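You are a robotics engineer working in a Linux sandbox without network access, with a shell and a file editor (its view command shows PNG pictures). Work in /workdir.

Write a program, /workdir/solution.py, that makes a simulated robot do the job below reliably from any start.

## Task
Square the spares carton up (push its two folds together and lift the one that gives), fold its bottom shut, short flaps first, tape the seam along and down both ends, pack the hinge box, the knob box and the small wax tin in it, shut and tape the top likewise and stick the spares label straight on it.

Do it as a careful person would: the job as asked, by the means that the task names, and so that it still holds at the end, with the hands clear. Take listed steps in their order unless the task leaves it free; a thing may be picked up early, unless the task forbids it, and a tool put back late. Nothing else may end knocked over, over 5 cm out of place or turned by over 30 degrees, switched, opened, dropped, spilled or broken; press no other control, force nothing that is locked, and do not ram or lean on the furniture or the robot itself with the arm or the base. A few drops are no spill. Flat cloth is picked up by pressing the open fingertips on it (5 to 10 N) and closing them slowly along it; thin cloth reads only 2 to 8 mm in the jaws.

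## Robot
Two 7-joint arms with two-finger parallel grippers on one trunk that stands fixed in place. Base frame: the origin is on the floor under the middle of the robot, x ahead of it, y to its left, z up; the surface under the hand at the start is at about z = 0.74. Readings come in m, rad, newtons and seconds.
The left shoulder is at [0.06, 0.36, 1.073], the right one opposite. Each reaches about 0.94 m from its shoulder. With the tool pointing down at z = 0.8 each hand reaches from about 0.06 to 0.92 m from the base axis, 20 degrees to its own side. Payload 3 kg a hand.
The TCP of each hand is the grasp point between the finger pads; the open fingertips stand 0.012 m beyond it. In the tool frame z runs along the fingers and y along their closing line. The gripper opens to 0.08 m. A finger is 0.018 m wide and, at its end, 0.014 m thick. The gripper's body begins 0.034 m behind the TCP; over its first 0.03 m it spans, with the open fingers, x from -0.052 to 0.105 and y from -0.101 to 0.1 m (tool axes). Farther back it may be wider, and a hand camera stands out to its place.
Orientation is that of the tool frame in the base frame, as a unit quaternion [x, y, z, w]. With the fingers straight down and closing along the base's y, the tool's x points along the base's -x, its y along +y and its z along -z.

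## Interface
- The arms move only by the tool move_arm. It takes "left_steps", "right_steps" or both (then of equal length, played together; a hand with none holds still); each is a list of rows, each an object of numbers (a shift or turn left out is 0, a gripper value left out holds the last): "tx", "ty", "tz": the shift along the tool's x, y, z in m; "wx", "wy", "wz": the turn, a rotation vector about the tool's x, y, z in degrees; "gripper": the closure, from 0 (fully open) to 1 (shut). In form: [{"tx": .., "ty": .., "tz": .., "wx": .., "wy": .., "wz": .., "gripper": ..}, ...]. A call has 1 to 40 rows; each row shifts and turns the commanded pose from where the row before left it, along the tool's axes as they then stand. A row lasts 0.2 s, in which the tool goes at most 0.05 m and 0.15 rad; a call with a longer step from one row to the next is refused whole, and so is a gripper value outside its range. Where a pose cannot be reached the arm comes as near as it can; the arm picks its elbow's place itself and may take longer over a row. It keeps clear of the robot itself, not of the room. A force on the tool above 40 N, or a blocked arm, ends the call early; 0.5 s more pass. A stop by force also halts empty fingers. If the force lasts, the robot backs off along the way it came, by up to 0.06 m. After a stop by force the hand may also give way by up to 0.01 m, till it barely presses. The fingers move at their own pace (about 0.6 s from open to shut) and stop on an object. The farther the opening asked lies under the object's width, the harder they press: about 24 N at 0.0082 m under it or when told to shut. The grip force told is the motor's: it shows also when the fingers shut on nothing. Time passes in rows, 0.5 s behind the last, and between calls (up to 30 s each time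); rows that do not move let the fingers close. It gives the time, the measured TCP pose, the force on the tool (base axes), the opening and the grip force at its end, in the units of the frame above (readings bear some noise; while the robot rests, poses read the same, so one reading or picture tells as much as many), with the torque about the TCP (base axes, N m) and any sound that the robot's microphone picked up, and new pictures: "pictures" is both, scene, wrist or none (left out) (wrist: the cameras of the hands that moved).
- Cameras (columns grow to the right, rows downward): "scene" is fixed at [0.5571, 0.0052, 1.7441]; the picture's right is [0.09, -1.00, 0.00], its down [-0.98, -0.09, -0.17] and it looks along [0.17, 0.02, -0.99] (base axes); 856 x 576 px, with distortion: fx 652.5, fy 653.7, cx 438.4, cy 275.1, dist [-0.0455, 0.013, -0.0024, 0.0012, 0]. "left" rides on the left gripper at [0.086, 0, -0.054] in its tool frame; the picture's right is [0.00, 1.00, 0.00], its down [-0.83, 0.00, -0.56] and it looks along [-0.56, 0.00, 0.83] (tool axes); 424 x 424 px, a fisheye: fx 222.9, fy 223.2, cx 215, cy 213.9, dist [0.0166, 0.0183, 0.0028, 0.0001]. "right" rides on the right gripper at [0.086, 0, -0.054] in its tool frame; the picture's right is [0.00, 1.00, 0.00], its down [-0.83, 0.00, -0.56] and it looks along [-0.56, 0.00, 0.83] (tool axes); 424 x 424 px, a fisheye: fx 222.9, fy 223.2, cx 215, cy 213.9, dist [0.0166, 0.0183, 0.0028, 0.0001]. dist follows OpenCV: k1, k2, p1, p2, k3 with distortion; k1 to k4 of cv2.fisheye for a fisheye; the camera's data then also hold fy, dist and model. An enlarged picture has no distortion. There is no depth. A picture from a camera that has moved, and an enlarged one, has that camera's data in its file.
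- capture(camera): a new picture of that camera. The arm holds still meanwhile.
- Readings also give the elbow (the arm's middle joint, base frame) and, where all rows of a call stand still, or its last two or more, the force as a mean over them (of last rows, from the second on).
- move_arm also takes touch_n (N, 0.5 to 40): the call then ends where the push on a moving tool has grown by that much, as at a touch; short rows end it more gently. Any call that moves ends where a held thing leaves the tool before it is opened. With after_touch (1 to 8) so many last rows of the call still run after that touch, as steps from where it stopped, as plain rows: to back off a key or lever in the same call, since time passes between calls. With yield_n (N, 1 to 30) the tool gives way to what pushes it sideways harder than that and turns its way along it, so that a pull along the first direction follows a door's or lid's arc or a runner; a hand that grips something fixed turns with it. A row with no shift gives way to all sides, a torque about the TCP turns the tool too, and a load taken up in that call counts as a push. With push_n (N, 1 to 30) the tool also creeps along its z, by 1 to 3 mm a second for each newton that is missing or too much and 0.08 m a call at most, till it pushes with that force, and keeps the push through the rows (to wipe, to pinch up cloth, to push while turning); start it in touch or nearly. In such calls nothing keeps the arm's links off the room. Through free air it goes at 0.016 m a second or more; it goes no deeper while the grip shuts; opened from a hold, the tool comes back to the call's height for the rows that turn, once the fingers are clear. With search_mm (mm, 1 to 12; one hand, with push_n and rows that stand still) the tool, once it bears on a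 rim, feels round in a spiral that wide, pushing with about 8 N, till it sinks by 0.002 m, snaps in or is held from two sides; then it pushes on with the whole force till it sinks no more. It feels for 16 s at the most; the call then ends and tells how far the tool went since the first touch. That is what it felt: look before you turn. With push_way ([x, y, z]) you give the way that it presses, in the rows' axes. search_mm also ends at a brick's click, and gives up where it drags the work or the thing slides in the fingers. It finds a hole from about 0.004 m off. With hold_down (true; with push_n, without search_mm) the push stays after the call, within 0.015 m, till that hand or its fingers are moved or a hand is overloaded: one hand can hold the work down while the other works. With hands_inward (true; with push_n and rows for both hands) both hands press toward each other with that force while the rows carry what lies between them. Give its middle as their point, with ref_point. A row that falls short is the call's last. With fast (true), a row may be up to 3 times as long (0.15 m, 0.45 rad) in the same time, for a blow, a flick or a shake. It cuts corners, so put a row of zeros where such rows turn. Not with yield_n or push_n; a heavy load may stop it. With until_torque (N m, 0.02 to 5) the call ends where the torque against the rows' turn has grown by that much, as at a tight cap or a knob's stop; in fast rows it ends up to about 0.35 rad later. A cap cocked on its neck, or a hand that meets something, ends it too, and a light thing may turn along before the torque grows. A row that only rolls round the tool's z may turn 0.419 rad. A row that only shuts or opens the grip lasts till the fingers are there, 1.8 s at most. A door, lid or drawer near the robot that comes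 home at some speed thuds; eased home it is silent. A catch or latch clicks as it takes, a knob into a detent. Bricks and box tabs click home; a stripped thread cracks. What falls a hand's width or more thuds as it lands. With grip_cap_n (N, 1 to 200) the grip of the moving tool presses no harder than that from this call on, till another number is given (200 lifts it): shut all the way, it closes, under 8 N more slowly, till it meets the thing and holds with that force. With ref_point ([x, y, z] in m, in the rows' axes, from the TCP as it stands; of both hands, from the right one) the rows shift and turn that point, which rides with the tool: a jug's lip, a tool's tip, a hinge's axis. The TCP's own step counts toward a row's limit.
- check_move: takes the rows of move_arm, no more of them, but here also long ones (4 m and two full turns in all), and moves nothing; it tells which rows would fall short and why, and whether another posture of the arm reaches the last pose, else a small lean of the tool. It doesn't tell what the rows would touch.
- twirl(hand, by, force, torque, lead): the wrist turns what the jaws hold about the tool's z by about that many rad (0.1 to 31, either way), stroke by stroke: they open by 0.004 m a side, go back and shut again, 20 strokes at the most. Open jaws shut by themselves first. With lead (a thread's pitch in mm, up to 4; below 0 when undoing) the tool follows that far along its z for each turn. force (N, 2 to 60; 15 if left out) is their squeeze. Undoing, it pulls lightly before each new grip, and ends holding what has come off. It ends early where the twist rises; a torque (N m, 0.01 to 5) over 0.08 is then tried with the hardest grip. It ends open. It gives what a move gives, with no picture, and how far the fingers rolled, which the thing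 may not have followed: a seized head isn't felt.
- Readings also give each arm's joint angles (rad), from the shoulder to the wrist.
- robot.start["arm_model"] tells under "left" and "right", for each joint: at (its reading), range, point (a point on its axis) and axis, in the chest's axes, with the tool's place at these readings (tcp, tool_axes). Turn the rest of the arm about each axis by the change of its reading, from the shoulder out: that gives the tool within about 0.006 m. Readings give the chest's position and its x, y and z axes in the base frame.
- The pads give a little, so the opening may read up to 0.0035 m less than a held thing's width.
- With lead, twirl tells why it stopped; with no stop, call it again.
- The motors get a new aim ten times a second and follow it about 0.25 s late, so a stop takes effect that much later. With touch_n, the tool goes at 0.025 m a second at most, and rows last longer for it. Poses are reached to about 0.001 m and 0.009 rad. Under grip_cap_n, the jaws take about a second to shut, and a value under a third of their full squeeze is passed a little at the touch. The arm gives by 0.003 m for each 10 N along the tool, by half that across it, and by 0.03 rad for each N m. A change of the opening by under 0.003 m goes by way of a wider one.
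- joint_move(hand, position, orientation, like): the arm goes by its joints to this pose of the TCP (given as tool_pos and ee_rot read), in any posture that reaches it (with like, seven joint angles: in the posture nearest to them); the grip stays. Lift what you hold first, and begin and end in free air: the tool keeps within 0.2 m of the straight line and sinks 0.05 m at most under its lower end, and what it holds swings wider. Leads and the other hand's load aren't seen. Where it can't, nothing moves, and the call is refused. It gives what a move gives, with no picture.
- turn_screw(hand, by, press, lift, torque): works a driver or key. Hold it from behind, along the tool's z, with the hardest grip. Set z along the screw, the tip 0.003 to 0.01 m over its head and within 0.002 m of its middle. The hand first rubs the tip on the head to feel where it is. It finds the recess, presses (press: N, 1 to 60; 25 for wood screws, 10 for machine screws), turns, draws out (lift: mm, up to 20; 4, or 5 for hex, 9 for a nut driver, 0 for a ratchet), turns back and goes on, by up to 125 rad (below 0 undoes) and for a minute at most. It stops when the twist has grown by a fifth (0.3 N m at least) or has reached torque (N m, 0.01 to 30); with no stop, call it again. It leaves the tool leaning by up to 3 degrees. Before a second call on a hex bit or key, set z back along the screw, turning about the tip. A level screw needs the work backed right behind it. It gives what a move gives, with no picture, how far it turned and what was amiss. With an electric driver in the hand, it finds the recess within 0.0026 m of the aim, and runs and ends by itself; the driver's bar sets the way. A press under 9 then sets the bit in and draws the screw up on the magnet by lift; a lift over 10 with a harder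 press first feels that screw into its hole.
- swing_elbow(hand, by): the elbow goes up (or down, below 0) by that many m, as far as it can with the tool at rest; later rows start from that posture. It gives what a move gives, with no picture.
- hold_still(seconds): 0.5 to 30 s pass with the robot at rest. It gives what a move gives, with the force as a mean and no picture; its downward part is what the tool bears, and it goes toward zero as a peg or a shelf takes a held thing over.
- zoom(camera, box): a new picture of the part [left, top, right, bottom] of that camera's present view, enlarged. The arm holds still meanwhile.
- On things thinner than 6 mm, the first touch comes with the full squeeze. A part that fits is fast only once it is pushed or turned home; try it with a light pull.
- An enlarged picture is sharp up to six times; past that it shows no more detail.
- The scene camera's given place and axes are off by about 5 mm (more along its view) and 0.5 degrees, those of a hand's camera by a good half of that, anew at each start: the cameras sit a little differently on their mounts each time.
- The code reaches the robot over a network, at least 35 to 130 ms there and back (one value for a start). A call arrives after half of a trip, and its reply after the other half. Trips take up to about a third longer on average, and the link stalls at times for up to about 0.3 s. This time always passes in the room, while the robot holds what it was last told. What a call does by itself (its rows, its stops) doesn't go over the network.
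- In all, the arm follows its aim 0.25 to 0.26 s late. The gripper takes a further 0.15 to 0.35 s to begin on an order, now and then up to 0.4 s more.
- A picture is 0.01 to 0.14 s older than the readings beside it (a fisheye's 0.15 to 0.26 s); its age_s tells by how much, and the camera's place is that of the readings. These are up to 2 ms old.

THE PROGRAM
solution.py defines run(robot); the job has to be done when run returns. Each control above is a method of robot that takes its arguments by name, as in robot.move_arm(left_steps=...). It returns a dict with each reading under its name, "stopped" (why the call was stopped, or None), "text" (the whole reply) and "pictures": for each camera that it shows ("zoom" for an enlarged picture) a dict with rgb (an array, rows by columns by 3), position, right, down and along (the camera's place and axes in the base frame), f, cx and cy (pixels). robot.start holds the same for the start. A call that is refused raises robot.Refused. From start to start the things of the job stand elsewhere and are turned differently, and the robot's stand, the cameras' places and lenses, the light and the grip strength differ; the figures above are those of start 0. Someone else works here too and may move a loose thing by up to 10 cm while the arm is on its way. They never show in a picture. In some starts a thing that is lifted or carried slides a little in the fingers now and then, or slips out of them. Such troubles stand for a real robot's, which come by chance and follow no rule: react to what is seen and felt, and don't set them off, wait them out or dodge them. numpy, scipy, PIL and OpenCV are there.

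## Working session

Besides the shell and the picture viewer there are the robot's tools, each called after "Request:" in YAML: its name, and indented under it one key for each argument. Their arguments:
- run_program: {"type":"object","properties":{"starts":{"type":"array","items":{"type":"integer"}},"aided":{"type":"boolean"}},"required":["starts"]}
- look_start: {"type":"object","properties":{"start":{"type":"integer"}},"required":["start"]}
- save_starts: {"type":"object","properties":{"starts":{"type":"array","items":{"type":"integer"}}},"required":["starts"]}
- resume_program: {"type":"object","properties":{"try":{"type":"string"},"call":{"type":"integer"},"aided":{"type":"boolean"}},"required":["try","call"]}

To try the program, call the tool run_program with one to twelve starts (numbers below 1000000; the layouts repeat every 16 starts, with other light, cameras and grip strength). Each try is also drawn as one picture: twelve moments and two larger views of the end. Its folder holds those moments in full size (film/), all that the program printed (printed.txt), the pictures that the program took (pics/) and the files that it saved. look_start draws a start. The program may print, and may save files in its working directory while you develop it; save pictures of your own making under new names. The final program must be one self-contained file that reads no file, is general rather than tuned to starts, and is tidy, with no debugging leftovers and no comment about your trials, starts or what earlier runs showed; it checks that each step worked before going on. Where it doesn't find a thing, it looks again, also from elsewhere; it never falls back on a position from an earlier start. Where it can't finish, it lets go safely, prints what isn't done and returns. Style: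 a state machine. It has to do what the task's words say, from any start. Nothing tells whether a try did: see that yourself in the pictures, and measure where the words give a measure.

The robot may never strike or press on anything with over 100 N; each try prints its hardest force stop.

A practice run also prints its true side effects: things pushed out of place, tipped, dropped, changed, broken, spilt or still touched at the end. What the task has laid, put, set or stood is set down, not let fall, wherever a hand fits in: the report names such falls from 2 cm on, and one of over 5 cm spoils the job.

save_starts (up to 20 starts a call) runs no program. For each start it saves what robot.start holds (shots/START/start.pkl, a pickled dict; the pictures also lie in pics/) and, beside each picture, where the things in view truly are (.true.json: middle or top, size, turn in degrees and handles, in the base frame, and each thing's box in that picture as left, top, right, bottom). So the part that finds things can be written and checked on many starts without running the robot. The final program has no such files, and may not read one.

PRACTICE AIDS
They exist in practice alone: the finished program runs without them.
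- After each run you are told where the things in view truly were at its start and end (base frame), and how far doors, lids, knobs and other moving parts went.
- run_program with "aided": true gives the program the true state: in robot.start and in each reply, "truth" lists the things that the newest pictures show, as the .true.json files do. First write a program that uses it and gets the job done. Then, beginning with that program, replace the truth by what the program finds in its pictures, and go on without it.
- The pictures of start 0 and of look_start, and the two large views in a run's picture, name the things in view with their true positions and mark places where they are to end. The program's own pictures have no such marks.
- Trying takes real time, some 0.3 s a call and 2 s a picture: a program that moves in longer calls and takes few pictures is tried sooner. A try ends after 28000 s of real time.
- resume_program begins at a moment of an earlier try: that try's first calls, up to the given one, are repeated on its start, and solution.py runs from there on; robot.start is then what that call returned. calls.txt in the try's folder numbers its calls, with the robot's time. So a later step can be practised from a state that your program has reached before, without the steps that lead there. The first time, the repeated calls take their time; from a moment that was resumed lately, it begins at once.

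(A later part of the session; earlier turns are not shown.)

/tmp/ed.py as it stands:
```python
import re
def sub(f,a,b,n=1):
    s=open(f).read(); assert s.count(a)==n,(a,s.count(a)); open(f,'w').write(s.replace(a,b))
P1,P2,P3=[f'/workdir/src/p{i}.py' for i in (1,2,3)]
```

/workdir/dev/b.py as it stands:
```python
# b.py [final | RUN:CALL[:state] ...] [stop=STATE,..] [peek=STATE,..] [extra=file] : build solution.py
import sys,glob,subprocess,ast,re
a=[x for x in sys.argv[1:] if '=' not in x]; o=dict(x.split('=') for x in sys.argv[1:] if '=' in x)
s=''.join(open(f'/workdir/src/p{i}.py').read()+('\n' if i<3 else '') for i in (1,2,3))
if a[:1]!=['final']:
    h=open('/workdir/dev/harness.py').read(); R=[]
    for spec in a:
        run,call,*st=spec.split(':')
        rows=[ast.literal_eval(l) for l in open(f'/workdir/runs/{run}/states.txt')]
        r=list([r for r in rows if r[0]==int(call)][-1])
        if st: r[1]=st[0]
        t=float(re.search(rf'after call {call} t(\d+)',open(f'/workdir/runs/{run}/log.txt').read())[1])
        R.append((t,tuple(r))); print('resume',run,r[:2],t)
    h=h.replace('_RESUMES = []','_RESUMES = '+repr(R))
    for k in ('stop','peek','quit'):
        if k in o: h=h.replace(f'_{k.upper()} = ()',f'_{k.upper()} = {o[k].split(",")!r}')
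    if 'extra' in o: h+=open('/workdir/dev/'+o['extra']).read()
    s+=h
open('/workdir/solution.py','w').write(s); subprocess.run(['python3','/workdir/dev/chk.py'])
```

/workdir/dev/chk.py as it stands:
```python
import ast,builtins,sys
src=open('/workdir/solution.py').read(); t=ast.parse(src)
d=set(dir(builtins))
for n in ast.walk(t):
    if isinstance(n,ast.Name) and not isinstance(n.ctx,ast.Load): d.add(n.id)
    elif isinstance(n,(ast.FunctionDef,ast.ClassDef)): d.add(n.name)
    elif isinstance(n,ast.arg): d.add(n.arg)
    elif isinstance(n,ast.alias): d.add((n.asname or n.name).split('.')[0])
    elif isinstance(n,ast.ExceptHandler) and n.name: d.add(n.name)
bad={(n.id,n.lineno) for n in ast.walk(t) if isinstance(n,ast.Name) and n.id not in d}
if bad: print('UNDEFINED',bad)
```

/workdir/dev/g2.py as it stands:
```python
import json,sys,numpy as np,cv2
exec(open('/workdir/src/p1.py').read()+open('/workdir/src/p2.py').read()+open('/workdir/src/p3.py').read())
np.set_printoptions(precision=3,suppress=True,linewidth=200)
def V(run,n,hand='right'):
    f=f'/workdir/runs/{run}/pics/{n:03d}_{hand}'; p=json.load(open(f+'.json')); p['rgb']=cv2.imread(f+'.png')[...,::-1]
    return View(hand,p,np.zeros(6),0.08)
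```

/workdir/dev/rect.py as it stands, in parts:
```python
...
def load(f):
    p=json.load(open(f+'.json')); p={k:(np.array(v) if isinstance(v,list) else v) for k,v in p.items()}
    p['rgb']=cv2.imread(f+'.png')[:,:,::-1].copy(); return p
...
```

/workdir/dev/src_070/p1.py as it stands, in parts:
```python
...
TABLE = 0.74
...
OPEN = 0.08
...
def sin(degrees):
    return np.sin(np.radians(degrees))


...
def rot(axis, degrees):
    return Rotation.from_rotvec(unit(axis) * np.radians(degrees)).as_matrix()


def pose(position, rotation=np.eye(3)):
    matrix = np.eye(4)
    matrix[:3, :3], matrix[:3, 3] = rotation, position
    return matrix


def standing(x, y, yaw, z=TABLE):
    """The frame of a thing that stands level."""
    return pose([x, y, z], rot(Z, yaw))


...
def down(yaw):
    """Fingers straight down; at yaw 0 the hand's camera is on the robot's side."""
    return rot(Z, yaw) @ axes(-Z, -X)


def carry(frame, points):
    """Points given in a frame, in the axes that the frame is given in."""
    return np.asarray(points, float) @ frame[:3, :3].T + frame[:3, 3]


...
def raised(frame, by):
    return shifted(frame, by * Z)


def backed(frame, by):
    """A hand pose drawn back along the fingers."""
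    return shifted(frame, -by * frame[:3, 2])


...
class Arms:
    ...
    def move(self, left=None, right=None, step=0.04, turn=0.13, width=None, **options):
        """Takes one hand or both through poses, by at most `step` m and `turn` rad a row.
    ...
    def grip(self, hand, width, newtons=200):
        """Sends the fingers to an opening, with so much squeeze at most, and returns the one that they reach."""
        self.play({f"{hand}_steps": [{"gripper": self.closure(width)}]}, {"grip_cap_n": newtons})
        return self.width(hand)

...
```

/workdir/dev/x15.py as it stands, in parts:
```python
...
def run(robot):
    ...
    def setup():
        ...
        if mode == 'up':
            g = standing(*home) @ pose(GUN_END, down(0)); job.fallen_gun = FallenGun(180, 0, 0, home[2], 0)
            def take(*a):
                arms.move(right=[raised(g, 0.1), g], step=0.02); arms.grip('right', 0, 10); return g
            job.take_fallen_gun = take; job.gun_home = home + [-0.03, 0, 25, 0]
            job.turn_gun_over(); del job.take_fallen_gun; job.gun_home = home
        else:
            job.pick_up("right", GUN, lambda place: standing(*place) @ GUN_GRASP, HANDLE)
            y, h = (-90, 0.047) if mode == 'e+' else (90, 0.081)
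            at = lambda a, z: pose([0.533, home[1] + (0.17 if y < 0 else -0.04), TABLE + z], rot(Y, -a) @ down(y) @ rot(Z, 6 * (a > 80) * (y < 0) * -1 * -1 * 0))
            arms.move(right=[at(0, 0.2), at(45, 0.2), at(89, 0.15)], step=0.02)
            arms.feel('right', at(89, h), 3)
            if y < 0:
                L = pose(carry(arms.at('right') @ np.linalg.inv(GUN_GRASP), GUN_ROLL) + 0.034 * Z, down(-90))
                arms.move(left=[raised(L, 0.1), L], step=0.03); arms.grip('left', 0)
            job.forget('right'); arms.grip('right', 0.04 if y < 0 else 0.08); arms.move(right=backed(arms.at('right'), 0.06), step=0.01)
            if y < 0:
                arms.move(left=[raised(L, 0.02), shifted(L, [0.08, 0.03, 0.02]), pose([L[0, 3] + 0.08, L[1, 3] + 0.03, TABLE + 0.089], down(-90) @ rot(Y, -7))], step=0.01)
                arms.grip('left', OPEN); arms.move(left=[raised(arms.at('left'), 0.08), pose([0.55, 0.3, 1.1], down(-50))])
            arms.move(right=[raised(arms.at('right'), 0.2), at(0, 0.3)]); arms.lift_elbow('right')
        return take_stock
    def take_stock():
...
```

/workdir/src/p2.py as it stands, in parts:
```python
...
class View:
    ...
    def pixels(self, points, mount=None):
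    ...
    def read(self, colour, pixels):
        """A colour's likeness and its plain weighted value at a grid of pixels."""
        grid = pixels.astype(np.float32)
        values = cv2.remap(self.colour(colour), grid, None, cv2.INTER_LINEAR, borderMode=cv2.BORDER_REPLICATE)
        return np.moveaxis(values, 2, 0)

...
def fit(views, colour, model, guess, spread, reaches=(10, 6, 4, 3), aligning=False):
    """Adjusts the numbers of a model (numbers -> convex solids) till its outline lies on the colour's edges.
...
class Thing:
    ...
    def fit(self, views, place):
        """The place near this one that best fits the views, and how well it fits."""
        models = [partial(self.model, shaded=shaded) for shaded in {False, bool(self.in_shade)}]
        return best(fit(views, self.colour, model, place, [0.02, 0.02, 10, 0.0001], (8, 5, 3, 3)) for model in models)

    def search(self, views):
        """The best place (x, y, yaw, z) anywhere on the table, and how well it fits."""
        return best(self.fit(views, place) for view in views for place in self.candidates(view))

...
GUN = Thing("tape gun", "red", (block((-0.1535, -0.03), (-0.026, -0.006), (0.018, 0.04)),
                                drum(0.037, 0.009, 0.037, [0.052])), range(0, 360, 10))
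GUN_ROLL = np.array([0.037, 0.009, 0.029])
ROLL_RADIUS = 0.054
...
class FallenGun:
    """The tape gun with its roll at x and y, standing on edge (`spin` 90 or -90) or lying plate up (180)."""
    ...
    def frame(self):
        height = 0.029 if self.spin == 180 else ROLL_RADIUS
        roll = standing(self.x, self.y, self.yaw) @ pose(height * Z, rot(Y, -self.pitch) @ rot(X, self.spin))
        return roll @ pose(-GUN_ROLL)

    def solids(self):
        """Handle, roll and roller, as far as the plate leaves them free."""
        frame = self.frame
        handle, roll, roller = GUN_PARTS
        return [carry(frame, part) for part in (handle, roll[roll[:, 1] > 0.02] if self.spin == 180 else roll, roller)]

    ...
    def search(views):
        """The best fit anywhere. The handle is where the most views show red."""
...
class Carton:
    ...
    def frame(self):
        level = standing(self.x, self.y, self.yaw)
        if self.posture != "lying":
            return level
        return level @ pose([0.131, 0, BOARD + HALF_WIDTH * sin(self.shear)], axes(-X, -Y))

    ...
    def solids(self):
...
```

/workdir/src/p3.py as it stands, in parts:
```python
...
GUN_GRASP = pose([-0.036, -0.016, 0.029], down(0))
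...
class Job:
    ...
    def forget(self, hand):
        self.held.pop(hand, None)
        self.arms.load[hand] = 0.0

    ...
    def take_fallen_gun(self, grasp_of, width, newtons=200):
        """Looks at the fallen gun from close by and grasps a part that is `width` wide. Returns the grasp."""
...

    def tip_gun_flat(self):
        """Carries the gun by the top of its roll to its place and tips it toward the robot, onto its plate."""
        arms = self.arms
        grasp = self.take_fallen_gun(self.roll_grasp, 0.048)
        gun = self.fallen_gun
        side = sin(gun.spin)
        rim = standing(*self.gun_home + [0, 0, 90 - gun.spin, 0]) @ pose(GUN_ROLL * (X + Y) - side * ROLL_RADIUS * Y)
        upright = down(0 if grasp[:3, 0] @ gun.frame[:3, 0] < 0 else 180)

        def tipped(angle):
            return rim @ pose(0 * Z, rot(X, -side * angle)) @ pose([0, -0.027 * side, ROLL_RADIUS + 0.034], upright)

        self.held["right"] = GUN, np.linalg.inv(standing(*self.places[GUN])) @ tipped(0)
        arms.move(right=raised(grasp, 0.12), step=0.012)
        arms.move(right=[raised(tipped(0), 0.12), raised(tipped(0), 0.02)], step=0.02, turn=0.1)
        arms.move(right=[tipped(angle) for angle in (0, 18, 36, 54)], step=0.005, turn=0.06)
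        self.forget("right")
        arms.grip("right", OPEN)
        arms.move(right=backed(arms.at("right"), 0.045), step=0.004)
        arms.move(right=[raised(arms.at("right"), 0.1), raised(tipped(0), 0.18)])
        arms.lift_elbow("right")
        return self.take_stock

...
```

Request:
run_program:
  starts: [338,340,336]
  aided: true

```text
start 338: the program ran to its end; ended at 89 s after 36 calls; force stops 0; side effects: none; picture: runs/072_start338/film.png
truly, at the start (base frame, m): hinge box middle [0.819, 0.532, 0.755], turned 165.0 degrees; spares carton inside top [0.593, 0.238, 0.823], turned -79.0 degrees; knob box middle [0.64, 0.465, 0.758], turned 95.0 degrees; small wax tin middle [0.909, 0.137, 0.757], turned 179.0 degrees; spares label middle [0.787, -0.238, 0.815], turned -95.0 degrees; spares carton back bottom flap middle [0.576, 0.072, 0.751], turned to 0.0 degrees (shut 90.0, open 0.0); spares carton back wall middle [0.666, 0.089, 0.751], turned to 178.0 degrees (shut 90.0, open 0.0); spares carton left bottom flap middle [0.545, 0.26, 0.748], turned to 0.0 degrees (shut 90.0, open 0.0); spares carton front bottom flap middle [0.547, 0.229, 0.742], turned to 0.0 degrees (shut 90.0, open 0.0); spares carton back top flap middle [0.756, 0.106, 0.751], turned to 0.0 degrees (shut 90.0, open 0.0); red tape gun middle [0.65, -0.315, 0.769], turned 94.0 degrees; spares carton left wall middle [0.631, 0.276, 0.748], turned to 2.0 degrees (shut 90.0, open 0.0); label feeder middle [0.813, -0.24, 0.777], turned -95.0 degrees; spares carton front top flap middle [0.726, 0.263, 0.742], turned to 0.0 degrees (shut 90.0, open 0.0); spares carton left top flap middle [0.717, 0.292, 0.748], turned to 0.0 degrees (shut 90.0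, open 0.0)
truly, at the end (base frame, m): hinge box middle [0.819, 0.532, 0.755], turned 165.0 degrees; spares carton inside top [0.593, 0.238, 0.823], turned -79.0 degrees; knob box middle [0.64, 0.465, 0.758], turned 95.0 degrees; small wax tin middle [0.909, 0.137, 0.757], turned 179.0 degrees; spares label middle [0.784, -0.269, 0.815], turned -81.0 degrees; red tape gun middle [0.649, -0.323, 0.769], turned 95.0 degrees; spares carton left wall middle [0.631, 0.276, 0.748], turned to 2.0 degrees (shut 90.0, open 0.0); spares carton left bottom flap middle [0.545, 0.26, 0.748], turned to 0.0 degrees (shut 90.0, open 0.0); spares carton front bottom flap middle [0.547, 0.229, 0.742], turned to 0.0 degrees (shut 90.0, open 0.0); spares carton left top flap middle [0.717, 0.292, 0.748], turned to 0.0 degrees (shut 90.0, open 0.0); spares carton front top flap middle [0.726, 0.263, 0.742], turned to 0.0 degrees (shut 90.0, open 0.0); label feeder middle [0.81, -0.265, 0.777], turned -81.0 degrees; spares carton back wall middle [0.666, 0.089, 0.751], turned to 178.0 degrees (shut 90.0, open 0.0); spares carton back bottom flap middle [0.576, 0.072, 0.751], turned to 0.0 degrees (shut 90.0, open 0.0); spares carton back top flap middle [0.756, 0.106, 0.751], turned to 0.0 degrees (shut 90.0, open 0.0); spares carton right wall middle [0.672, 0.059, 0.745], turned to 2.0 degrees (shut 90.0, open 0.0)
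truly, parts that move: spares carton back bottom flap turns from 90 (shut) to 0 (open) degrees: 0 at the start, 0 to 0 on the way, 0 at the end; spares carton back wall turns from 90 (shut) to 0 (open) degrees: 178 at the start, 178 to 178 on the way, 178 at the end; spares carton left bottom flap turns from 90 (shut) to 0 (open) degrees: 0 at the start, 0 to 0 on the way, 0 at the end; spares carton front bottom flap turns from 90 (shut) to 0 (open) degrees: 0 at the start, 0 to 0 on the way, 0 at the end; spares carton back top flap turns from 90 (shut) to 0 (open) degrees: 0 at the start, 0 to 0 on the way, 0 at the end; spares carton left wall turns from 90 (shut) to 0 (open) degrees: 2 at the start, 2 to 2 on the way, 2 at the end; spares carton front top flap turns from 90 (shut) to 0 (open) degrees: 0 at the start, 0 to 0 on the way, 0 at the end; spares carton left top flap turns from 90 (shut) to 0 (open) degrees: 0 at the start, 0 to 0 on the way, 0 at the end
setup: the right hand fell short of its aim
Not done: square the carton up, fold the bottom shut, tape the bottom, pack the carton, fold the top shut, tape the top, stick the label on.

start 340: the program ran to its end; ended at 63 s after 32 calls; force stops 0; side effects: none; picture: runs/072_start340/film.png
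truly, at the start (base frame, m): hinge box middle [0.773, 0.31, 0.755], turned 36.0 degrees; spares carton inside top [0.681, 0.123, 0.823], turned -102.0 degrees; knob box middle [0.664, 0.305, 0.758], turned 88.0 degrees; small wax tin middle [0.919, 0.23, 0.757], turned 129.0 degrees; spares label middle [0.844, -0.282, 0.815], turned -99.0 degrees; spares carton back bottom flap middle [0.602, -0.024, 0.751], turned to 0.0 degrees (shut 90.0, open 0.0); spares carton back wall middle [0.691, -0.043, 0.751], turned to 178.0 degrees (shut 90.0, open 0.0); spares carton front bottom flap middle [0.636, 0.133, 0.742], turned to 0.0 degrees (shut 90.0, open 0.0); spares carton left bottom flap middle [0.646, 0.161, 0.748], turned to 0.0 degrees (shut 90.0, open 0.0); spares carton back top flap middle [0.781, -0.062, 0.751], turned to 0.0 degrees (shut 90.0, open 0.0); spares carton left wall middle [0.731, 0.143, 0.748], turned to 2.0 degrees (shut 90.0, open 0.0); red tape gun middle [0.696, -0.385, 0.769], turned 80.0 degrees
truly, at the end (base frame, m): hinge box middle [0.773, 0.31, 0.755], turned 36.0 degrees; spares carton inside top [0.681, 0.123, 0.823], turned -102.0 degrees; knob box middle [0.664, 0.305, 0.758], turned 88.0 degrees; small wax tin middle [0.919, 0.23, 0.757], turned 129.0 degrees; spares label middle [0.844, -0.282, 0.815], turned -99.0 degrees; red tape gun middle [0.693, -0.384, 0.769], turned 80.0 degrees; spares carton left bottom flap middle [0.646, 0.161, 0.748], turned to 0.0 degrees (shut 90.0, open 0.0); spares carton front bottom flap middle [0.636, 0.133, 0.742], turned to 0.0 degrees (shut 90.0, open 0.0); spares carton left wall middle [0.731, 0.143, 0.748], turned to 2.0 degrees (shut 90.0, open 0.0); spares carton right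 bottom flap middle [0.6, -0.054, 0.745], turned to -0.0 degrees (shut 90.0, open 0.0); label feeder middle [0.87, -0.286, 0.777], turned -99.0 degrees; spares carton back wall middle [0.691, -0.043, 0.751], turned to 178.0 degrees (shut 90.0, open 0.0); spares carton back bottom flap middle [0.602, -0.024, 0.751], turned to 0.0 degrees (shut 90.0, open 0.0)
truly, parts that move: spares carton back bottom flap turns from 90 (shut) to 0 (open) degrees: 0 at the start, 0 to 0 on the way, 0 at the end; spares carton back wall turns from 90 (shut) to 0 (open) degrees: 178 at the start, 178 to 178 on the way, 178 at the end; spares carton front bottom flap turns from 90 (shut) to 0 (open) degrees: 0 at the start, 0 to 0 on the way, 0 at the end; spares carton left bottom flap turns from 90 (shut) to 0 (open) degrees: 0 at the start, 0 to 0 on the way, 0 at the end; spares carton back top flap turns from 90 (shut) to 0 (open) degrees: 0 at the start, 0 to 0 on the way, 0 at the end; spares carton left wall turns from 90 (shut) to 0 (open) degrees: 2 at the start, 2 to 2 on the way, 2 at the end; spares carton right bottom flap turns from 90 (shut) to 0 (open) degrees: -0 at the start, -0 to -0 on the way, -0 at the end; spares carton right top flap turns from 90 (shut) to 0 (open) degrees: -0 at the start, -0 to -0 on the way, -0 at the end
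setup: the right hand fell short of its aim
while letting go: the right hand fell short of its aim
find_fallen_gun: it found no way there; nothing moved
Not done: square the carton up, fold the bottom shut, tape the bottom, pack the carton, fold the top shut, tape the top, stick the label on.

start 336: the program ran to its end; ended at 40 s after 17 calls; force stops 0; side effects: sp label is still touched; picture: runs/072_start336/film.png
truly, at the start (base frame, m): hinge box middle [0.613, 0.335, 0.755], turned 121.0 degrees; spares carton inside top [0.677, 0.153, 0.823], turned -107.0 degrees; knob box middle [0.754, 0.341, 0.758], turned 162.0 degrees; small wax tin middle [0.837, -0.102, 0.757], turned 72.0 degrees; spares label middle [0.828, -0.288, 0.815], turned -80.0 degrees; red tape gun middle [0.639, -0.333, 0.769], turned 92.0 degrees; spares carton right bottom flap middle [0.582, -0.016, 0.745], turned to -0.0 degrees (shut 90.0, open 0.0); spares carton back bottom flap middle [0.586, 0.014, 0.751], turned to 0.0 degrees (shut 90.0, open 0.0); spares carton right wall middle [0.665, -0.042, 0.745], turned to 2.0 degrees (shut 90.0, open 0.0); spares carton left bottom flap middle [0.645, 0.195, 0.748], turned to 0.0 degrees (shut 90.0, open 0.0); spares carton back wall middle [0.674, -0.013, 0.751], turned to 178.0 degrees (shut 90.0, open 0.0); spares carton front bottom flap middle [0.632, 0.167, 0.742], turned to 0.0 degrees (shut 90.0, open 0.0); spares carton right top flap middle [0.749, -0.066, 0.745], turned to -0.0 degrees (shut 90.0, open 0.0); spares carton back top flap middle [0.761, -0.039, 0.751], turned to 0.0 degrees (shut 90.0, open 0.0); spares carton left wall middle [0.728, 0.169, 0.748], turned to 2.0 degrees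 (shut 90.0, open 0.0); label feeder middle [0.854, -0.284, 0.777], turned -80.0 degrees
truly, at the end (base frame, m): hinge box middle [0.613, 0.335, 0.755], turned 121.0 degrees; spares carton inside top [0.677, 0.153, 0.823], turned -107.0 degrees; knob box middle [0.754, 0.341, 0.758], turned 162.0 degrees; small wax tin middle [0.837, -0.102, 0.757], turned 72.0 degrees; spares label middle [0.756, -0.301, 0.934], turned -80.0 degrees; red tape gun middle [0.639, -0.333, 0.769], turned 92.0 degrees; label feeder middle [0.853, -0.284, 0.777], turned -80.0 degrees; spares carton right top flap middle [0.749, -0.066, 0.745], turned to -0.0 degrees (shut 90.0, open 0.0); spares carton back top flap middle [0.761, -0.039, 0.751], turned to 0.0 degrees (shut 90.0, open 0.0); spares carton right wall middle [0.665, -0.042, 0.745], turned to 2.0 degrees (shut 90.0, open 0.0); spares carton back wall middle [0.674, -0.013, 0.751], turned to 178.0 degrees (shut 90.0, open 0.0); spares carton right bottom flap middle [0.582, -0.016, 0.745], turned to -0.0 degrees (shut 90.0, open 0.0); spares carton left bottom flap middle [0.645, 0.195, 0.748], turned to 0.0 degrees (shut 90.0, open 0.0); spares carton back bottom flap middle [0.586, 0.014, 0.751], turned to 0.0 degrees (shut 90.0, open 0.0); spares carton front bottom flap middle [0.632, 0.167, 0.742], turned to 0.0 degrees (shut 90.0, open 0.0)
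truly, parts that move: spares carton right bottom flap turns from 90 (shut) to 0 (open) degrees: -0 at the start, -0 to -0 on the way, -0 at the end; spares carton back bottom flap turns from 90 (shut) to 0 (open) degrees: 0 at the start, 0 to 0 on the way, 0 at the end; spares carton right wall turns from 90 (shut) to 0 (open) degrees: 2 at the start, 2 to 2 on the way, 2 at the end; spares carton left bottom flap turns from 90 (shut) to 0 (open) degrees: 0 at the start, 0 to 0 on the way, 0 at the end; spares carton back wall turns from 90 (shut) to 0 (open) degrees: 178 at the start, 178 to 178 on the way, 178 at the end; spares carton front bottom flap turns from 90 (shut) to 0 (open) degrees: 0 at the start, 0 to 0 on the way, 0 at the end; spares carton right top flap turns from 90 (shut) to 0 (open) degrees: -0 at the start, -0 to -0 on the way, -0 at the end; spares carton back top flap turns from 90 (shut) to 0 (open) degrees: 0 at the start, 0 to 0 on the way, 0 at the end
Not done: square the carton up, fold the bottom shut, tape the bottom, pack the carton, fold the top shut, tape the top, stick the label on.
```

```bash
cd /workdir; for s in 338 340; do echo == $s; grep -v "fit red\|fit white\|rest:\|table_views" runs/072_start$s/log.txt | sed 's/in\[[^]]*\] y[-0-9]*//; s/ lw2//; s/abel\[.*//; s/<[a-z_]*:[0-9]* / /' | awk '/fit card/{if(c++>2)next} !/fit card/{c=0} {print}' | cut -c1-130 | sed -n '/STATE take_stock/,$p' | uniq; done; for s in 336; do echo == $s; grep -v "fit red" runs/072_start$s/log.txt | sed 's/T .* abel/abel/' | cut -c1-130 | tail -32 | grep "abel\[\|fit"; done
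```

```text
== 338
STATE take_stock after call 19 t53 upright
    T   gun[ 0.648 -0.286  0.769] y95 t0 
STATE return_gun after call 21 t58 upright
  22 t60 stand_by:1113<return_gun:1570 L[0.549 0.413 1.101] f[-0.4 -0.6  0.3] w79.9 R[ 0.549 -0.245  1.099] f[0.7 0.  0.3] w37.9
  23 t65 lift_elbow:256<stand_by:1117 JM [ 1.1  1.3 -0.   2.1  1.1  1.8 -1.4] -> [ 0.2 -0.2 -0.   2.2 -0.   1.1 -0.6]
  24 t68 views:864<_views:2001 R[ 0.665 -0.32   0.903] f[0.5 0.  0.2] w80.1
    T   gun[ 0.648 -0.286  0.769] y95 t0 
  26 t70 pick_up:973<return_gun:1571 R[ 0.667 -0.315  0.833] f[-0.9  0.4  0.6] w44.0
  27 t73 pick_up:974<return_gun:1571 R[ 0.667 -0.313  0.783] f[ 0.2  2.3 -0.1] w44.0
  28 t74 grip:239<pick_up:976 R[ 0.667 -0.313  0.783] f[ 1.   0.1 -0.5] w22.0 g21
  29 t76 pick_up:981<return_gun:1571 R[ 0.666 -0.314  0.843] f[-0.7  0.3 -3.8] w21.8
  30 t78 set_down:998<return_gun:1574 R[ 0.667 -0.349  0.808] f[ 0.4  0.2 -5.3] w21.8
  31 t80 feel:264<set_down:999 R[ 0.669 -0.35   0.783] f[-1.1  0.2 -3.1] w21.8 TOUCH 3 (
  32 t81 feel:264<set_down:999 R[ 0.669 -0.35   0.782] f[ 0.  -0.3 -2.7] w21.8 g21 TOUCH 1 (
  33 t82 grip:239<release:992 R[ 0.668 -0.35   0.783] f[-0.6  1.5  0.2] w37.9
  34 t84 set_down:1002<return_gun:1574 R[ 0.669 -0.349  0.872] f[-0.2 -0.5 -0.5] w37.9
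STATE take_stock after call 34 t84 upright
    T   gun[ 0.649 -0.323  0.769] y95 t0 
== 340
STATE take_stock after call 13 t28 upright
    T   gun[ 0.643 -0.242  1.13 ] y0 t6 
    T   gun[ 0.721 -0.371  1.129] y-25 t6 
    T   gun[ 0.706 -0.116  1.129] y0 t6 
STATE find_fallen_gun after call 19 t40 upright
  20 t43 stand_by:1113<find_fallen_gun:1443 L[0.548 0.352 1.102] f[0.4 0.2 0.3] w80.1 R[ 0.546 -0.31   1.103] f[-1.4  0.7 -4.2] w2
SETBACK find_fallen_gun: Refused('it found no way there; nothing moved')
  22 t47 set_down:998<put_gun_back:1438 R[ 0.705 -0.421  0.794] f[ 1.6  0.2 -3.9] w22.1
  23 t49 feel:264<set_down:999 R[ 0.704 -0.422  0.769] f[-0.1 -0.2 -1.6] w22.1 TOUCH 3 (
  24 t50 feel:264<set_down:999 R[ 0.704 -0.422  0.769] f[-0.1 -0.3  0.3] w22.1 g22 TOUCH 1 (
  25 t51 grip:239<release:992 R[ 0.704 -0.422  0.769] f[ 0.4 -0.1 -0.3] w37.9
  26 t53 set_down:1002<put_gun_back:1438 R[ 0.705 -0.421  0.859] f[ 0.1 -0.3 -0.4] w37.9
  27 t56 let_go:841 R[ 0.704 -0.422  1.069] f[-0.2 -0.2 -0.1] w37.9
  28 t57 let_go:841 L[0.548 0.352 1.101] f[ 1.   0.4 -0.9] w80.1
STATE take_stock after call 28 t57 upright
    T   gun[ 0.693 -0.384  0.769] y80 t0 
STATE return_gun after call 30 t61 upright
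STATE take_stock after call 30 t61 upright
    T   gun[ 0.693 -0.384  0.769] y80 t0 
== 336
    abel[ 0.828 -0.288  0.815] y-80 t0
    fit white [  0.826  -0.286 -80.33    0.74 ] score 0.73 from [  0.828  -0.287 -80.   ]
    abel[ 0.828 -0.288  0.815] y-80 t0
    abel[ 0.828 -0.288  0.815] y-80 t0
    fit white [  0.826  -0.291 -80.173   0.74 ] score 0.94 from [  0.826  -0.286 -80.33 ]
    abel[ 0.828 -0.288  0.815] y-80 t0
    abel[ 0.831 -0.288  0.83 ] y-80 t15
    abel[ 0.831 -0.288  0.83 ] y-80 t17
    abel[ 0.833 -0.287  0.829] y-80 t2
    abel[ 0.832 -0.288  0.829] y-80 t10
    abel[ 0.834 -0.287  0.831] y-80 t1
    abel[ 0.801 -0.293  0.85 ] y-80 t39
    abel[ 0.755 -0.301  0.933] y-80 t67
    abel[ 0.756 -0.301  0.934] y-80 t67
```

```bash
cd /workdir && for s in 338 340; do echo == $s; grep -v "fit \|rest:\|table_views" runs/072_start$s/log.txt | sed -n '8,/STATE take_stock/p' | cut -c1-170; python3 - <<E
import pickle,numpy as np
for n,t,d in pickle.load(open('runs/072_start$s/joints.pkl','rb'))[7:14]: print(n,np.round(d['right_joint angles'],2),np.round(d['right_elbow'],2))
E
done; python3 - <<E
import pickle,numpy as np,glob
d=pickle.load(open(glob.glob('shots/*/start.pkl')[0],'rb')); print([j['range'] for j in d['arm_model']['right']['joints']] if 'joints' in d['arm_model']['right'] else d['arm_model']['right'].keys())
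for n,t,d in pickle.load(open('runs/071_start337/joints.pkl','rb'))[7:12]: print(n,np.round(d['right_joint angles'],2),np.round(d['right_elbow'],2))
E
grep -n "t 7[01][0-9]\.\| 7[01][0-9]\.[0-9] s" runs/070_start337/calls.txt | tr '\n' ';'; ls runs/070_start337/pics/*.png | xargs -n1 basename | tr '\n' ' ' | cut -c720-1100
```

```text
== 338
  8 t18 pick_up:981<setup:2034<logged:1966 R[ 0.668 -0.342  0.83 ] f[ 0.4  0.9 -4.7] w22.0
  9 t26 setup:2037<logged:1966 R[ 0.533 -0.147  0.909] f[-0.3 -0.4 -3.6] w22.0 [right hand out of reach, approached as far as the arm can: row 36 (row 36: joint 2, 5 at i
SETBACK setup: Setback('the right hand fell short of its aim')
  10 t28 put_gun_back:1433<let_go:838 R[ 0.533 -0.146  0.959] f[ 0.5 -0.7 -3.6] w22.0
  11 t30 put_gun_back:1435<let_go:838 L[0.609 0.301 1.237] f[-0.1 -0.5 -0.1] w79.9
  12 t38 put_gun_back:1437<let_go:838 R[ 0.6   -0.248  1.029] f[ 0.3  0.1 -3.9] w22.0
  13 t44 set_down:998<put_gun_back:1438<let_go:838 R[ 0.668 -0.342  0.794] f[-1.   0.5 -1.1] w21.6
  14 t45 feel:264<set_down:999<put_gun_back:1438 R[ 0.669 -0.342  0.778] f[-1.2  1.1 -0.6] w21.8 TOUCH 2 (
  15 t46 feel:264<set_down:999<put_gun_back:1438 R[ 0.669 -0.342  0.779] f[-3.2  0.3  0.3] w21.8 TOUCH 2 (
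  16 t48 grip:239<release:992<set_down:1000 R[ 0.669 -0.343  0.78 ] f[ 0.1  0.1 -0.1] w37.9
  17 t50 set_down:1002<put_gun_back:1438<let_go:838 R[ 0.669 -0.344  0.87 ] f[ 0.  -0.4  0.6] w37.9
  18 t53 let_go:841 R[ 0.666 -0.344  1.07 ] f[ 0.  -0.6 -0.7] w37.9
  19 t53 let_go:841 L[0.609 0.301 1.237] f[-0.2  0.1  0.3] w79.9
STATE take_stock after call 19 t53 upright
8 [ 0.19  0.54 -0.16  2.    0.15  0.62 -1.73] [ 0.29 -0.33  1.3 ]
9 [ 2.22  1.72 -1.21  2.39  2.86  0.27  0.61] [-0.07 -0.07  1.  ]
10 [ 2.22  1.63 -1.32  2.44  2.74  0.28  0.59] [-0.07 -0.06  1.03]
11 [ 2.22  1.63 -1.32  2.44  2.74  0.28  0.59] [-0.07 -0.06  1.03]
12 [ 1.47  1.41 -1.85  2.    1.3   1.76 -0.58] [ 0.17 -0.06  1.14]
13 [ 1.14  1.42 -1.33  1.88  1.51  1.3  -2.36] [ 0.26 -0.11  1.1 ]
14 [ 1.14  1.45 -1.31  1.87  1.54  1.27 -2.37] [ 0.27 -0.11  1.09]
== 340
  8 t18 pick_up:981<setup:2034<logged:1966 R[ 0.704 -0.423  0.828] f[ 0.9 -0.1 -4. ] w22.1
  9 t24 setup:2037<logged:1966 R[ 0.534 -0.42   0.918] f[-0.8 -0.1 -4. ] w22.1 [right hand out of reach, approached as far as the arm can: row 20 (row 20: joint 5, 7 at i
SETBACK setup: Setback('the right hand fell short of its aim')
  10 t25 put_gun_back:1433<let_go:838 R[ 0.534 -0.42   0.918] f[ 0.   0.4 -4. ] w22.1 g22
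  11 t26 put_gun_back:1435<let_go:838 L[0.609 0.298 1.239] f[ 0.1 -0.2  0.7] w80.1
  12 t27 put_gun_back:1437<let_go:838 R[ 0.534 -0.419  0.919] f[ 0.2  1.1 -4.4] w22.1 [right hand out of reach, approached as far as the arm can: row 1 (row 1: joint 5, 7
  13 t28 let_go:841 L[0.609 0.298 1.239] f[-0.4 -0.6  0.2] w80.1
STATE take_stock after call 13 t28 upright
8 [ 0.08  0.64 -0.18  1.83  0.17  0.69 -1.6 ] [ 0.31 -0.35  1.28]
9 [ 1.58  0.91 -1.47  2.75  2.85  0.93 -3.64] [ 0.14 -0.1   1.26]
10 [ 1.58  0.91 -1.47  2.75  2.85  0.93 -3.63] [ 0.14 -0.1   1.26]
11 [ 1.58  0.91 -1.47  2.75  2.85  0.93 -3.63] [ 0.14 -0.1   1.26]
12 [ 1.58  0.92 -1.47  2.75  2.86  0.94 -3.64] [ 0.14 -0.1   1.26]
13 [ 1.58  0.92 -1.47  2.75  2.86  0.94 -3.64] [ 0.14 -0.1   1.26]
14 [ 1.68  0.93 -1.88  2.04  0.97  1.34 -0.46] [ 0.11 -0.12  1.28]
dict_keys(['at', 'range', 'point', 'axis', 'slides', 'tcp', 'tool_axes'])
8 [-0.26  0.61 -0.08  1.86  0.08  0.67 -1.52] [ 0.3  -0.43  1.28]
9 [ 0.42  0.41 -0.76  2.75  2.84  1.56 -1.27] [ 0.25 -0.34  1.34]
10 [-0.07  0.73 -0.29  2.59  2.86  1.75 -1.45] [ 0.33 -0.4   1.25]
11 [-0.07  0.73 -0.29  2.59  2.86  1.75 -1.45] [ 0.33 -0.41  1.25]
12 [-0.07  0.73 -0.29  2.59  2.85  1.75 -1.44] [ 0.33 -0.4   1.25]
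303:303 701.9 s move_arm;304:304 705.9 s move_arm;305:305 706.9 s move_arm;306:306 708.5 s move_arm;307:307 711.2 s move_arm;308:308 712.9 s move_arm;309:309 714.9 s move_arm;310:310 717.2 s move_arm;311:311 719.2 s move_arm;t.png 301_right.png 310_left.png 310_right.png 316_left.png 316_right.png 325_left.png 325_right.png 335_left.png 335_right.png 344_left.png 344_right.png 354_right.png 364_left.png 364_right.png 366_left.png 366_right.png 368_left.png 368_right.png 370_left.png 370_right.png 374_right.png 377_right.png 379_right.png 383_left.png 383_right.png 385_left.png 385_right.png 387_left
```

```bash
cd /workdir && cat > /tmp/e4.py <<'E'
exec(open('/tmp/ed.py').read())
s=open(P3).read()
a=s.index('    def tip_gun_flat('); b=s.index('        self.held["right"] = GUN, np.linalg.inv(standing(*self.places[GUN])) @ tipped(0)')
s=s[:a]+'''    def tip_gun_flat(self):
        """Carries the gun by the top of its roll to the free corner of the table and tips it onto its plate."""
        arms = self.arms
        grasp = self.take_fallen_gun(self.roll_grasp, 0.048)
        side = sin(self.fallen_gun.spin)
        rim = [0.605, self.carton.y - 0.37 - side * ROLL_RADIUS, TABLE]
        upright = down(0 if grasp[:3, 0] @ self.fallen_gun.frame[:3, 0] < 0 else 180)

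        def tipped(angle):
            return pose(rim, rot(X, -side * angle)) @ pose([0, -0.027 * side, ROLL_RADIUS + 0.034], upright)

'''+s[b:]
open(P3,'w').write(s)
X='/workdir/dev/x15.py'
s=open(X).read()
a=s.index("            y, h = (-90"); b=s.index("        return take_stock")
s=s[:a]+'''            g = raised(FallenGun(90, 0.56, -0.08, 0, 20).frame, 0.17); R = g @ GUN_GRASP
            mid = pose([0.55, -0.2, 1.0], down(0))
            arms.move(right=[mid, R], step=0.03)
            L = backed(pose(carry(g, GUN_ROLL), rot(Y, 15) @ down(180)), 0.03)
            arms.move(left=[pose([0.56, 0.15, 1.15], down(-90)), backed(L, 0.1), L], step=0.03); arms.grip('left', 0)
            job.forget('right'); arms.grip('right', 0.05); arms.move(right=[backed(R, 0.08), pose([0.5, -0.45, 1.05], down(0))], step=0.03)
            L = FallenGun(90, 0.63, -0.22, 70, 9).frame @ np.linalg.inv(g) @ L
            arms.move(left=[raised(L, 0.12), raised(L, 0.02)]); arms.move(left=L, step=0.005)
            arms.grip('left', OPEN); arms.move(left=[backed(L, 0.1), pose([0.55, 0.3, 1.1], down(-50))])
'''+s[b:]
open(X,'w').write(s)
E
python3 /tmp/e4.py; python3 dev/b.py extra=x15.py
```

```text
(no output)
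```

Request:
run_program:
  starts: [338]
  aided: true

```text
start 338: the program ran to its end; ended at 184 s after 83 calls; force stops 0; side effects: none; picture: runs/073_start338/film.png
truly, at the start (base frame, m): hinge box middle [0.819, 0.532, 0.755], turned 165.0 degrees; spares carton inside top [0.593, 0.238, 0.823], turned -79.0 degrees; knob box middle [0.64, 0.465, 0.758], turned 95.0 degrees; small wax tin middle [0.909, 0.137, 0.757], turned 179.0 degrees; spares label middle [0.787, -0.238, 0.815], turned -95.0 degrees; spares carton back bottom flap middle [0.576, 0.072, 0.751], turned to 0.0 degrees (shut 90.0, open 0.0); spares carton back wall middle [0.666, 0.089, 0.751], turned to 178.0 degrees (shut 90.0, open 0.0); spares carton left bottom flap middle [0.545, 0.26, 0.748], turned to 0.0 degrees (shut 90.0, open 0.0); spares carton front bottom flap middle [0.547, 0.229, 0.742], turned to 0.0 degrees (shut 90.0, open 0.0); spares carton back top flap middle [0.756, 0.106, 0.751], turned to 0.0 degrees (shut 90.0, open 0.0); red tape gun middle [0.65, -0.315, 0.769], turned 94.0 degrees; spares carton left wall middle [0.631, 0.276, 0.748], turned to 2.0 degrees (shut 90.0, open 0.0); label feeder middle [0.813, -0.24, 0.777], turned -95.0 degrees; spares carton front top flap middle [0.726, 0.263, 0.742], turned to 0.0 degrees (shut 90.0, open 0.0); spares carton left top flap middle [0.717, 0.292, 0.748], turned to 0.0 degrees (shut 90.0, open 0.0)
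truly, at the end (base frame, m): hinge box middle [0.819, 0.532, 0.755], turned 165.0 degrees; spares carton inside top [0.593, 0.238, 0.823], turned -79.0 degrees; knob box middle [0.64, 0.465, 0.758], turned 95.0 degrees; small wax tin middle [0.909, 0.137, 0.757], turned 179.0 degrees; spares label middle [0.787, -0.238, 0.815], turned -95.0 degrees; red tape gun middle [0.617, -0.263, 0.786], turned 70.0 degrees; spares carton back wall middle [0.666, 0.089, 0.751], turned to 178.0 degrees (shut 90.0, open 0.0); spares carton back top flap middle [0.756, 0.106, 0.751], turned to 0.0 degrees (shut 90.0, open 0.0); spares carton back bottom flap middle [0.576, 0.072, 0.751], turned to 0.0 degrees (shut 90.0, open 0.0); label feeder middle [0.813, -0.24, 0.777], turned -95.0 degrees; spares carton right bottom flap middle [0.586, 0.043, 0.745], turned to -0.0 degrees (shut 90.0, open 0.0); spares carton left wall middle [0.631, 0.276, 0.748], turned to 2.0 degrees (shut 90.0, open 0.0); spares carton front top flap middle [0.726, 0.263, 0.742], turned to 0.0 degrees (shut 90.0, open 0.0); spares carton left top flap middle [0.717, 0.292, 0.748], turned to 0.0 degrees (shut 90.0, open 0.0); spares carton front bottom flap middle [0.547, 0.229, 0.742], turned to 0.0 degrees (shut 90.0, open 0.0); spares carton left bottom flap middle [0.545, 0.26, 0.748], turned to 0.0 degrees (shut 90.0, open 0.0)
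truly, parts that move: spares carton back bottom flap turns from 90 (shut) to 0 (open) degrees: 0 at the start, 0 to 0 on the way, 0 at the end; spares carton back wall turns from 90 (shut) to 0 (open) degrees: 178 at the start, 178 to 178 on the way, 178 at the end; spares carton left bottom flap turns from 90 (shut) to 0 (open) degrees: 0 at the start, 0 to 0 on the way, 0 at the end; spares carton front bottom flap turns from 90 (shut) to 0 (open) degrees: 0 at the start, 0 to 0 on the way, 0 at the end; spares carton back top flap turns from 90 (shut) to 0 (open) degrees: 0 at the start, 0 to 0 on the way, 0 at the end; spares carton left wall turns from 90 (shut) to 0 (open) degrees: 2 at the start, 2 to 2 on the way, 2 at the end; spares carton front top flap turns from 90 (shut) to 0 (open) degrees: 0 at the start, 0 to 0 on the way, 0 at the end; spares carton left top flap turns from 90 (shut) to 0 (open) degrees: 0 at the start, 0 to 0 on the way, 0 at the end
tip_gun_flat: the fingers missed the tape gun
tip_gun_flat: the fingers missed the tape gun
Not done: square the carton up, fold the bottom shut, tape the bottom, pack the carton, fold the top shut, tape the top, stick the label on.
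```

```bash
cd /workdir; for s in 338; do echo == $s; grep -v "fit red\|fit white\|rest:\|table_views" runs/073_start$s/log.txt | sed 's/in\[[^]]*\] y[-0-9]*//; s/ lw2//; s/abel\[.*//; s/<[a-z_]*:[0-9]* / /' | awk '/fit card/{if(c++>2)next} !/fit card/{c=0} {print}' | cut -c1-150 | sed -n '10,$p' | uniq; done
```

```text
== 338
  10 t30 setup:2038 L[ 0.567 -0.082  0.994] f[-1.   0.2  0.2] w79.9
  11 t32 grip:239<setup:2038 L[ 0.568 -0.081  0.994] f[0.6 3.1 0.5] w53.9 g21
  12 t33 grip:239<setup:2039 R[ 0.5   -0.08   0.916] f[-0.9 -1.1  0.3] w49.8
  13 t37 setup:2039 R[ 0.499 -0.45   1.052] f[-0.4  0.8  0.7] w49.7
  14 t41 setup:2041 L[ 0.635 -0.206  0.842] f[-0.8 -0.5  0. ] w53.9
  15 t43 setup:2041 L[ 0.634 -0.208  0.827] f[0.  0.2 2.6] w53.9
  16 t45 grip:239<setup:2042 L[ 0.635 -0.208  0.822] f[ 0.  -0.2  0.3] w79.9
  17 t49 setup:2042 L[0.548 0.299 1.099] f[ 0.3 -0.7  0.9] w79.9
STATE take_stock after call 17 t49 upright
    T   gun[ 0.617 -0.263  0.786] y70 t90 
STATE find_fallen_gun after call 23 t59 upright
  24 t62 stand_by:1113<find_fallen_gun:1443 L[0.551 0.414 1.101] f[ 0.  -0.4 -0.3] w79.9 R[ 0.549 -0.247  1.101] f[-0.1 -0.3  0.6] w49.7
  25 t64 views:864<_views:2000 R[ 0.492 -0.246  1.101] f[-0.1 -0.1 -0.1] w80.0
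    T   gun[ 0.617 -0.263  0.786] y70 t90 
  27 t68 views:864<_views:2000 R[ 0.697 -0.456  1.099] f[-0.6  0.2 -0.3] w80.0
    T   gun[ 0.617 -0.263  0.786] y70 t90 
  29 t71 views:864<_views:2000 R[ 0.679 -0.29   1.103] f[ 0.2 -0.3  0.6] w80.0
    T   gun[ 0.617 -0.263  0.786] y70 t90 
  31 t77 views:864<_views:2000 R[ 0.625 -0.188  1.101] f[-0.2  0.4  0.2] w80.0
    T   gun[ 0.617 -0.263  0.786] y70 t90 
  33 t81 views:864<_views:2000 R[ 0.816 -0.296  1.102] f[-1.3  0.1 -0.5] w80.0
    T   gun[ 0.617 -0.263  0.786] y70 t90 
  35 t84 views:864<_views:2000 R[ 0.796 -0.099  1.102] f[-0.3  0.1 -0.5] w80.0
    T   gun[ 0.617 -0.263  0.786] y70 t90 
STATE tip_gun_flat after call 36 t85 upright
  37 t92 views:864<_views:2000 R[ 0.527 -0.439  1.048] f[ 0.2  0.7 -0.2] w80.0
    T   gun[ 0.617 -0.263  0.786] y70 t90 
  39 t95 views:864<_views:2000 R[ 0.526 -0.439  0.949] f[ 0.4 -0.6  0. ] w80.0
    T   gun[ 0.617 -0.263  0.786] y70 t90 
  41 t97 take_fallen_gun:1487<tip_gun_flat:1518 R[ 0.525 -0.437  0.873] f[ 0.5 -1.   0. ] w80.0
    T   gun[ 0.617 -0.263  0.786] y70 t90 
  42 t100 take_fallen_gun:1488<tip_gun_flat:1518 R[ 0.525 -0.439  0.828] f[-0.3  0.3 -0.6] w80.0
    T   gun[ 0.617 -0.263  0.786] y70 t90 
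  43 t102 grip:239<take_fallen_gun:1488 R[ 0.525 -0.439  0.828] f[ 0.2 -0.7  0.1] w0.1 g16
    T   gun[ 0.617 -0.263  0.786] y70 t90 
  44 t103 grip:239<take_fallen_gun:1489 R[ 0.525 -0.439  0.828] f[ 0.3  0.4 -0.5] w79.7
    T   gun[ 0.617 -0.263  0.786] y70 t90 
SETBACK tip_gun_flat: Setback('the fingers missed the tape gun')
  45 t106 let_go:841 R[ 0.525 -0.44   1.069] f[ 0.7  0.  -0.6] w79.7
    T   gun[ 0.617 -0.263  0.786] y70 t90 
  46 t107 let_go:841 L[0.551 0.413 1.101] f[0.1 0.2 0.6] w79.9
STATE take_stock after call 46 t107 upright
    T   gun[ 0.617 -0.263  0.786] y70 t90 
STATE find_fallen_gun after call 52 t118 upright
  53 t121 stand_by:1113<find_fallen_gun:1443 L[0.551 0.413 1.101] f[-0.4 -1.   0.7] w79.9 R[ 0.547 -0.247  1.099] f[0.7 0.  0. ] w79.7
  54 t123 lift_elbow:256<stand_by:1117 JM [ 0.3 -0.3 -0.   2.2 -0.2  1.1 -0.5] -> [ 0.4 -0.2 -0.2  2.2 -0.   1.1 -0.6]
  55 t124 lift_elbow:256<stand_by:1117 JM [ 0.2 -0.2 -0.   2.2 -0.   1.1 -0.6] -> [ 0.3 -0.2 -0.1  2.2 -0.   1.1 -0.6]
  56 t127 views:864<_views:2000 R[ 0.494 -0.246  1.102] f[-0.4 -0.4  0.5] w79.7
    T   gun[ 0.617 -0.263  0.786] y70 t90 
  58 t130 views:864<_views:2000 R[ 0.693 -0.457  1.102] f[ 0.7 -0.6 -0.6] w79.7
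    T   gun[ 0.617 -0.263  0.786] y70 t90 
  60 t134 views:864<_views:2000 R[ 0.682 -0.289  1.102] f[ 0.2 -0.7  0.2] w79.7
    T   gun[ 0.617 -0.263  0.786] y70 t90 
  62 t140 views:864<_views:2000 R[ 0.623 -0.189  1.101] f[0.5 0.  0.7] w79.7
    T   gun[ 0.617 -0.263  0.786] y70 t90 
  64 t143 views:864<_views:2000 R[ 0.816 -0.296  1.101] f[ 0.   0.1 -0.6] w79.7
    T   gun[ 0.617 -0.263  0.786] y70 t90 
  66 t146 views:864<_views:2000 R[ 0.799 -0.1    1.103] f[-0.2 -0.9  0.2] w79.7
    T   gun[ 0.617 -0.263  0.786] y70 t90 
STATE tip_gun_flat after call 67 t147 upright
  68 t155 views:864<_views:2000 R[ 0.53  -0.417  1.045] f[-0.1  0.8 -0.3] w79.7
    T   gun[ 0.617 -0.263  0.786] y70 t90 
  70 t162 views:864<_views:2000 R[ 0.544 -0.408  0.949] f[-0.4 -0.9  0.7] w79.7
    T   gun[ 0.617 -0.263  0.786] y70 t90 
  72 t164 take_fallen_gun:1487<tip_gun_flat:1518 R[ 0.542 -0.403  0.873] f[ 0.1 -0.1  0.5] w79.7
    T   gun[ 0.617 -0.263  0.786] y70 t90 
  73 t167 take_fallen_gun:1488<tip_gun_flat:1518 R[ 0.544 -0.404  0.828] f[-0.4  0.4 -0.8] w79.7
    T   gun[ 0.617 -0.263  0.786] y70 t90 
  74 t168 grip:239<take_fallen_gun:1488 R[ 0.544 -0.403  0.828] f[-0.2 -0.4  0.1] w0.2 g16
    T   gun[ 0.617 -0.263  0.786] y70 t90 
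  75 t170 grip:239<take_fallen_gun:1489 R[ 0.544 -0.403  0.828] f[-0.1  1.4 -0.2] w79.9
    T   gun[ 0.617 -0.263  0.786] y70 t90 
SETBACK tip_gun_flat: Setback('the fingers missed the tape gun')
  76 t173 let_go:841 R[ 0.543 -0.403  1.07 ] f[-0.2 -0.1 -0.1] w79.9
    T   gun[ 0.617 -0.263  0.786] y70 t90 
  77 t174 let_go:841 L[0.551 0.413 1.1  ] f[ 0.4  0.3 -0.4] w79.9
STATE take_stock after call 77 t174 upright
    T   gun[ 0.617 -0.263  0.786] y70 t90 
```

```bash
cd /workdir && ls runs/073_start338/pics/*right.png | xargs -n1 basename | tr '\n' ' '; cat > /tmp/a.py <<'E'
exec(open('/workdir/dev/g2.py').read())
import glob
run='073_start338'; ns=[int(f[-13:-10]) for f in sorted(glob.glob(f'/workdir/runs/{run}/pics/*right.png'))]
print(ns); ims=[]
T=FallenGun(90,0.629,-0.229,70,9)
for k in (6,9):
    vs=[V(run,n) for n in ns[k:k+3]]
    g,s=FallenGun.search(vs); t,st=T.fit(vs); print(g,s,t,st,[round(T.fit([v])[1],2) for v in vs])
    for v in vs:
        im=cv2.resize(v.rgb.astype(np.uint8)[...,::-1],None,fx=1.5,fy=1.5)
        for G,c in ((g,(0,0,255)),(t,(0,255,0))):
            for p in G.solids(): cv2.polylines(im,[cv2.convexHull((v.pixels(p)*1.5+.5).astype(np.int32))],True,c,1)
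        ims.append(im[:420])
cv2.imwrite('/workdir/pics/m.png',np.vstack([np.hstack(ims[:3]),np.hstack(ims[3:])]))
E
python3 /tmp/a.py
```

```text
000_right.png 002_right.png 005_right.png 026_right.png 029_right.png 031_right.png 035_right.png 038_right.png 040_right.png 043_right.png 045_right.png 048_right.png 049_right.png 051_right.png 052_right.png 053_right.png 054_right.png 056_right.png 057_right.png 058_right.png 060_right.png 064_right.png 066_right.png 069_right.png 075_right.png 077_right.png 080_right.png 083_right.png 085_right.png 087_right.png 089_right.png 090_right.png 092_right.png 093_right.png 094_right.png 096_right.png 097_right.png 098_right.png 099_right.png 103_right.png 105_right.png 108_right.png [0, 2, 5, 26, 29, 31, 35, 38, 40, 43, 45, 48, 49, 51, 52, 53, 54, 56, 57, 58, 60, 64, 66, 69, 75, 77, 80, 83, 85, 87, 89, 90, 92, 93, 94, 96, 97, 98, 99, 103, 105, 108]
FallenGun(spin=90, x=np.float64(0.6289724702518315), y=np.float64(-0.22425298250105843), yaw=np.float64(70.57421773821878), pitch=np.float64(6.071938742450499)) 0.35714285714285715 FallenGun(spin=90, x=np.float64(0.6279160439921083), y=np.float64(-0.22689351371452712), yaw=np.float64(70.84721657065641), pitch=np.float64(4.384552331250557)) 0.384 [np.float64(0.5), np.float64(0.62), np.float64(0.52)]
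FallenGun(spin=-90, x=np.float64(0.5265881843494029), y=np.float64(-0.4388876129804626), yaw=np.float64(250.909778398692), pitch=np.float64(-10.746963245025032)) 0.42857142857142855 FallenGun(spin=90, x=np.float64(0.6285758518924823), y=np.float64(-0.2283374708593556), yaw=np.float64(68.0370850091492), pitch=np.float64(7.719562083664874)) 0.30115830115830117 [np.float64(0.44), np.float64(0.43), np.float64(0.02)]
```

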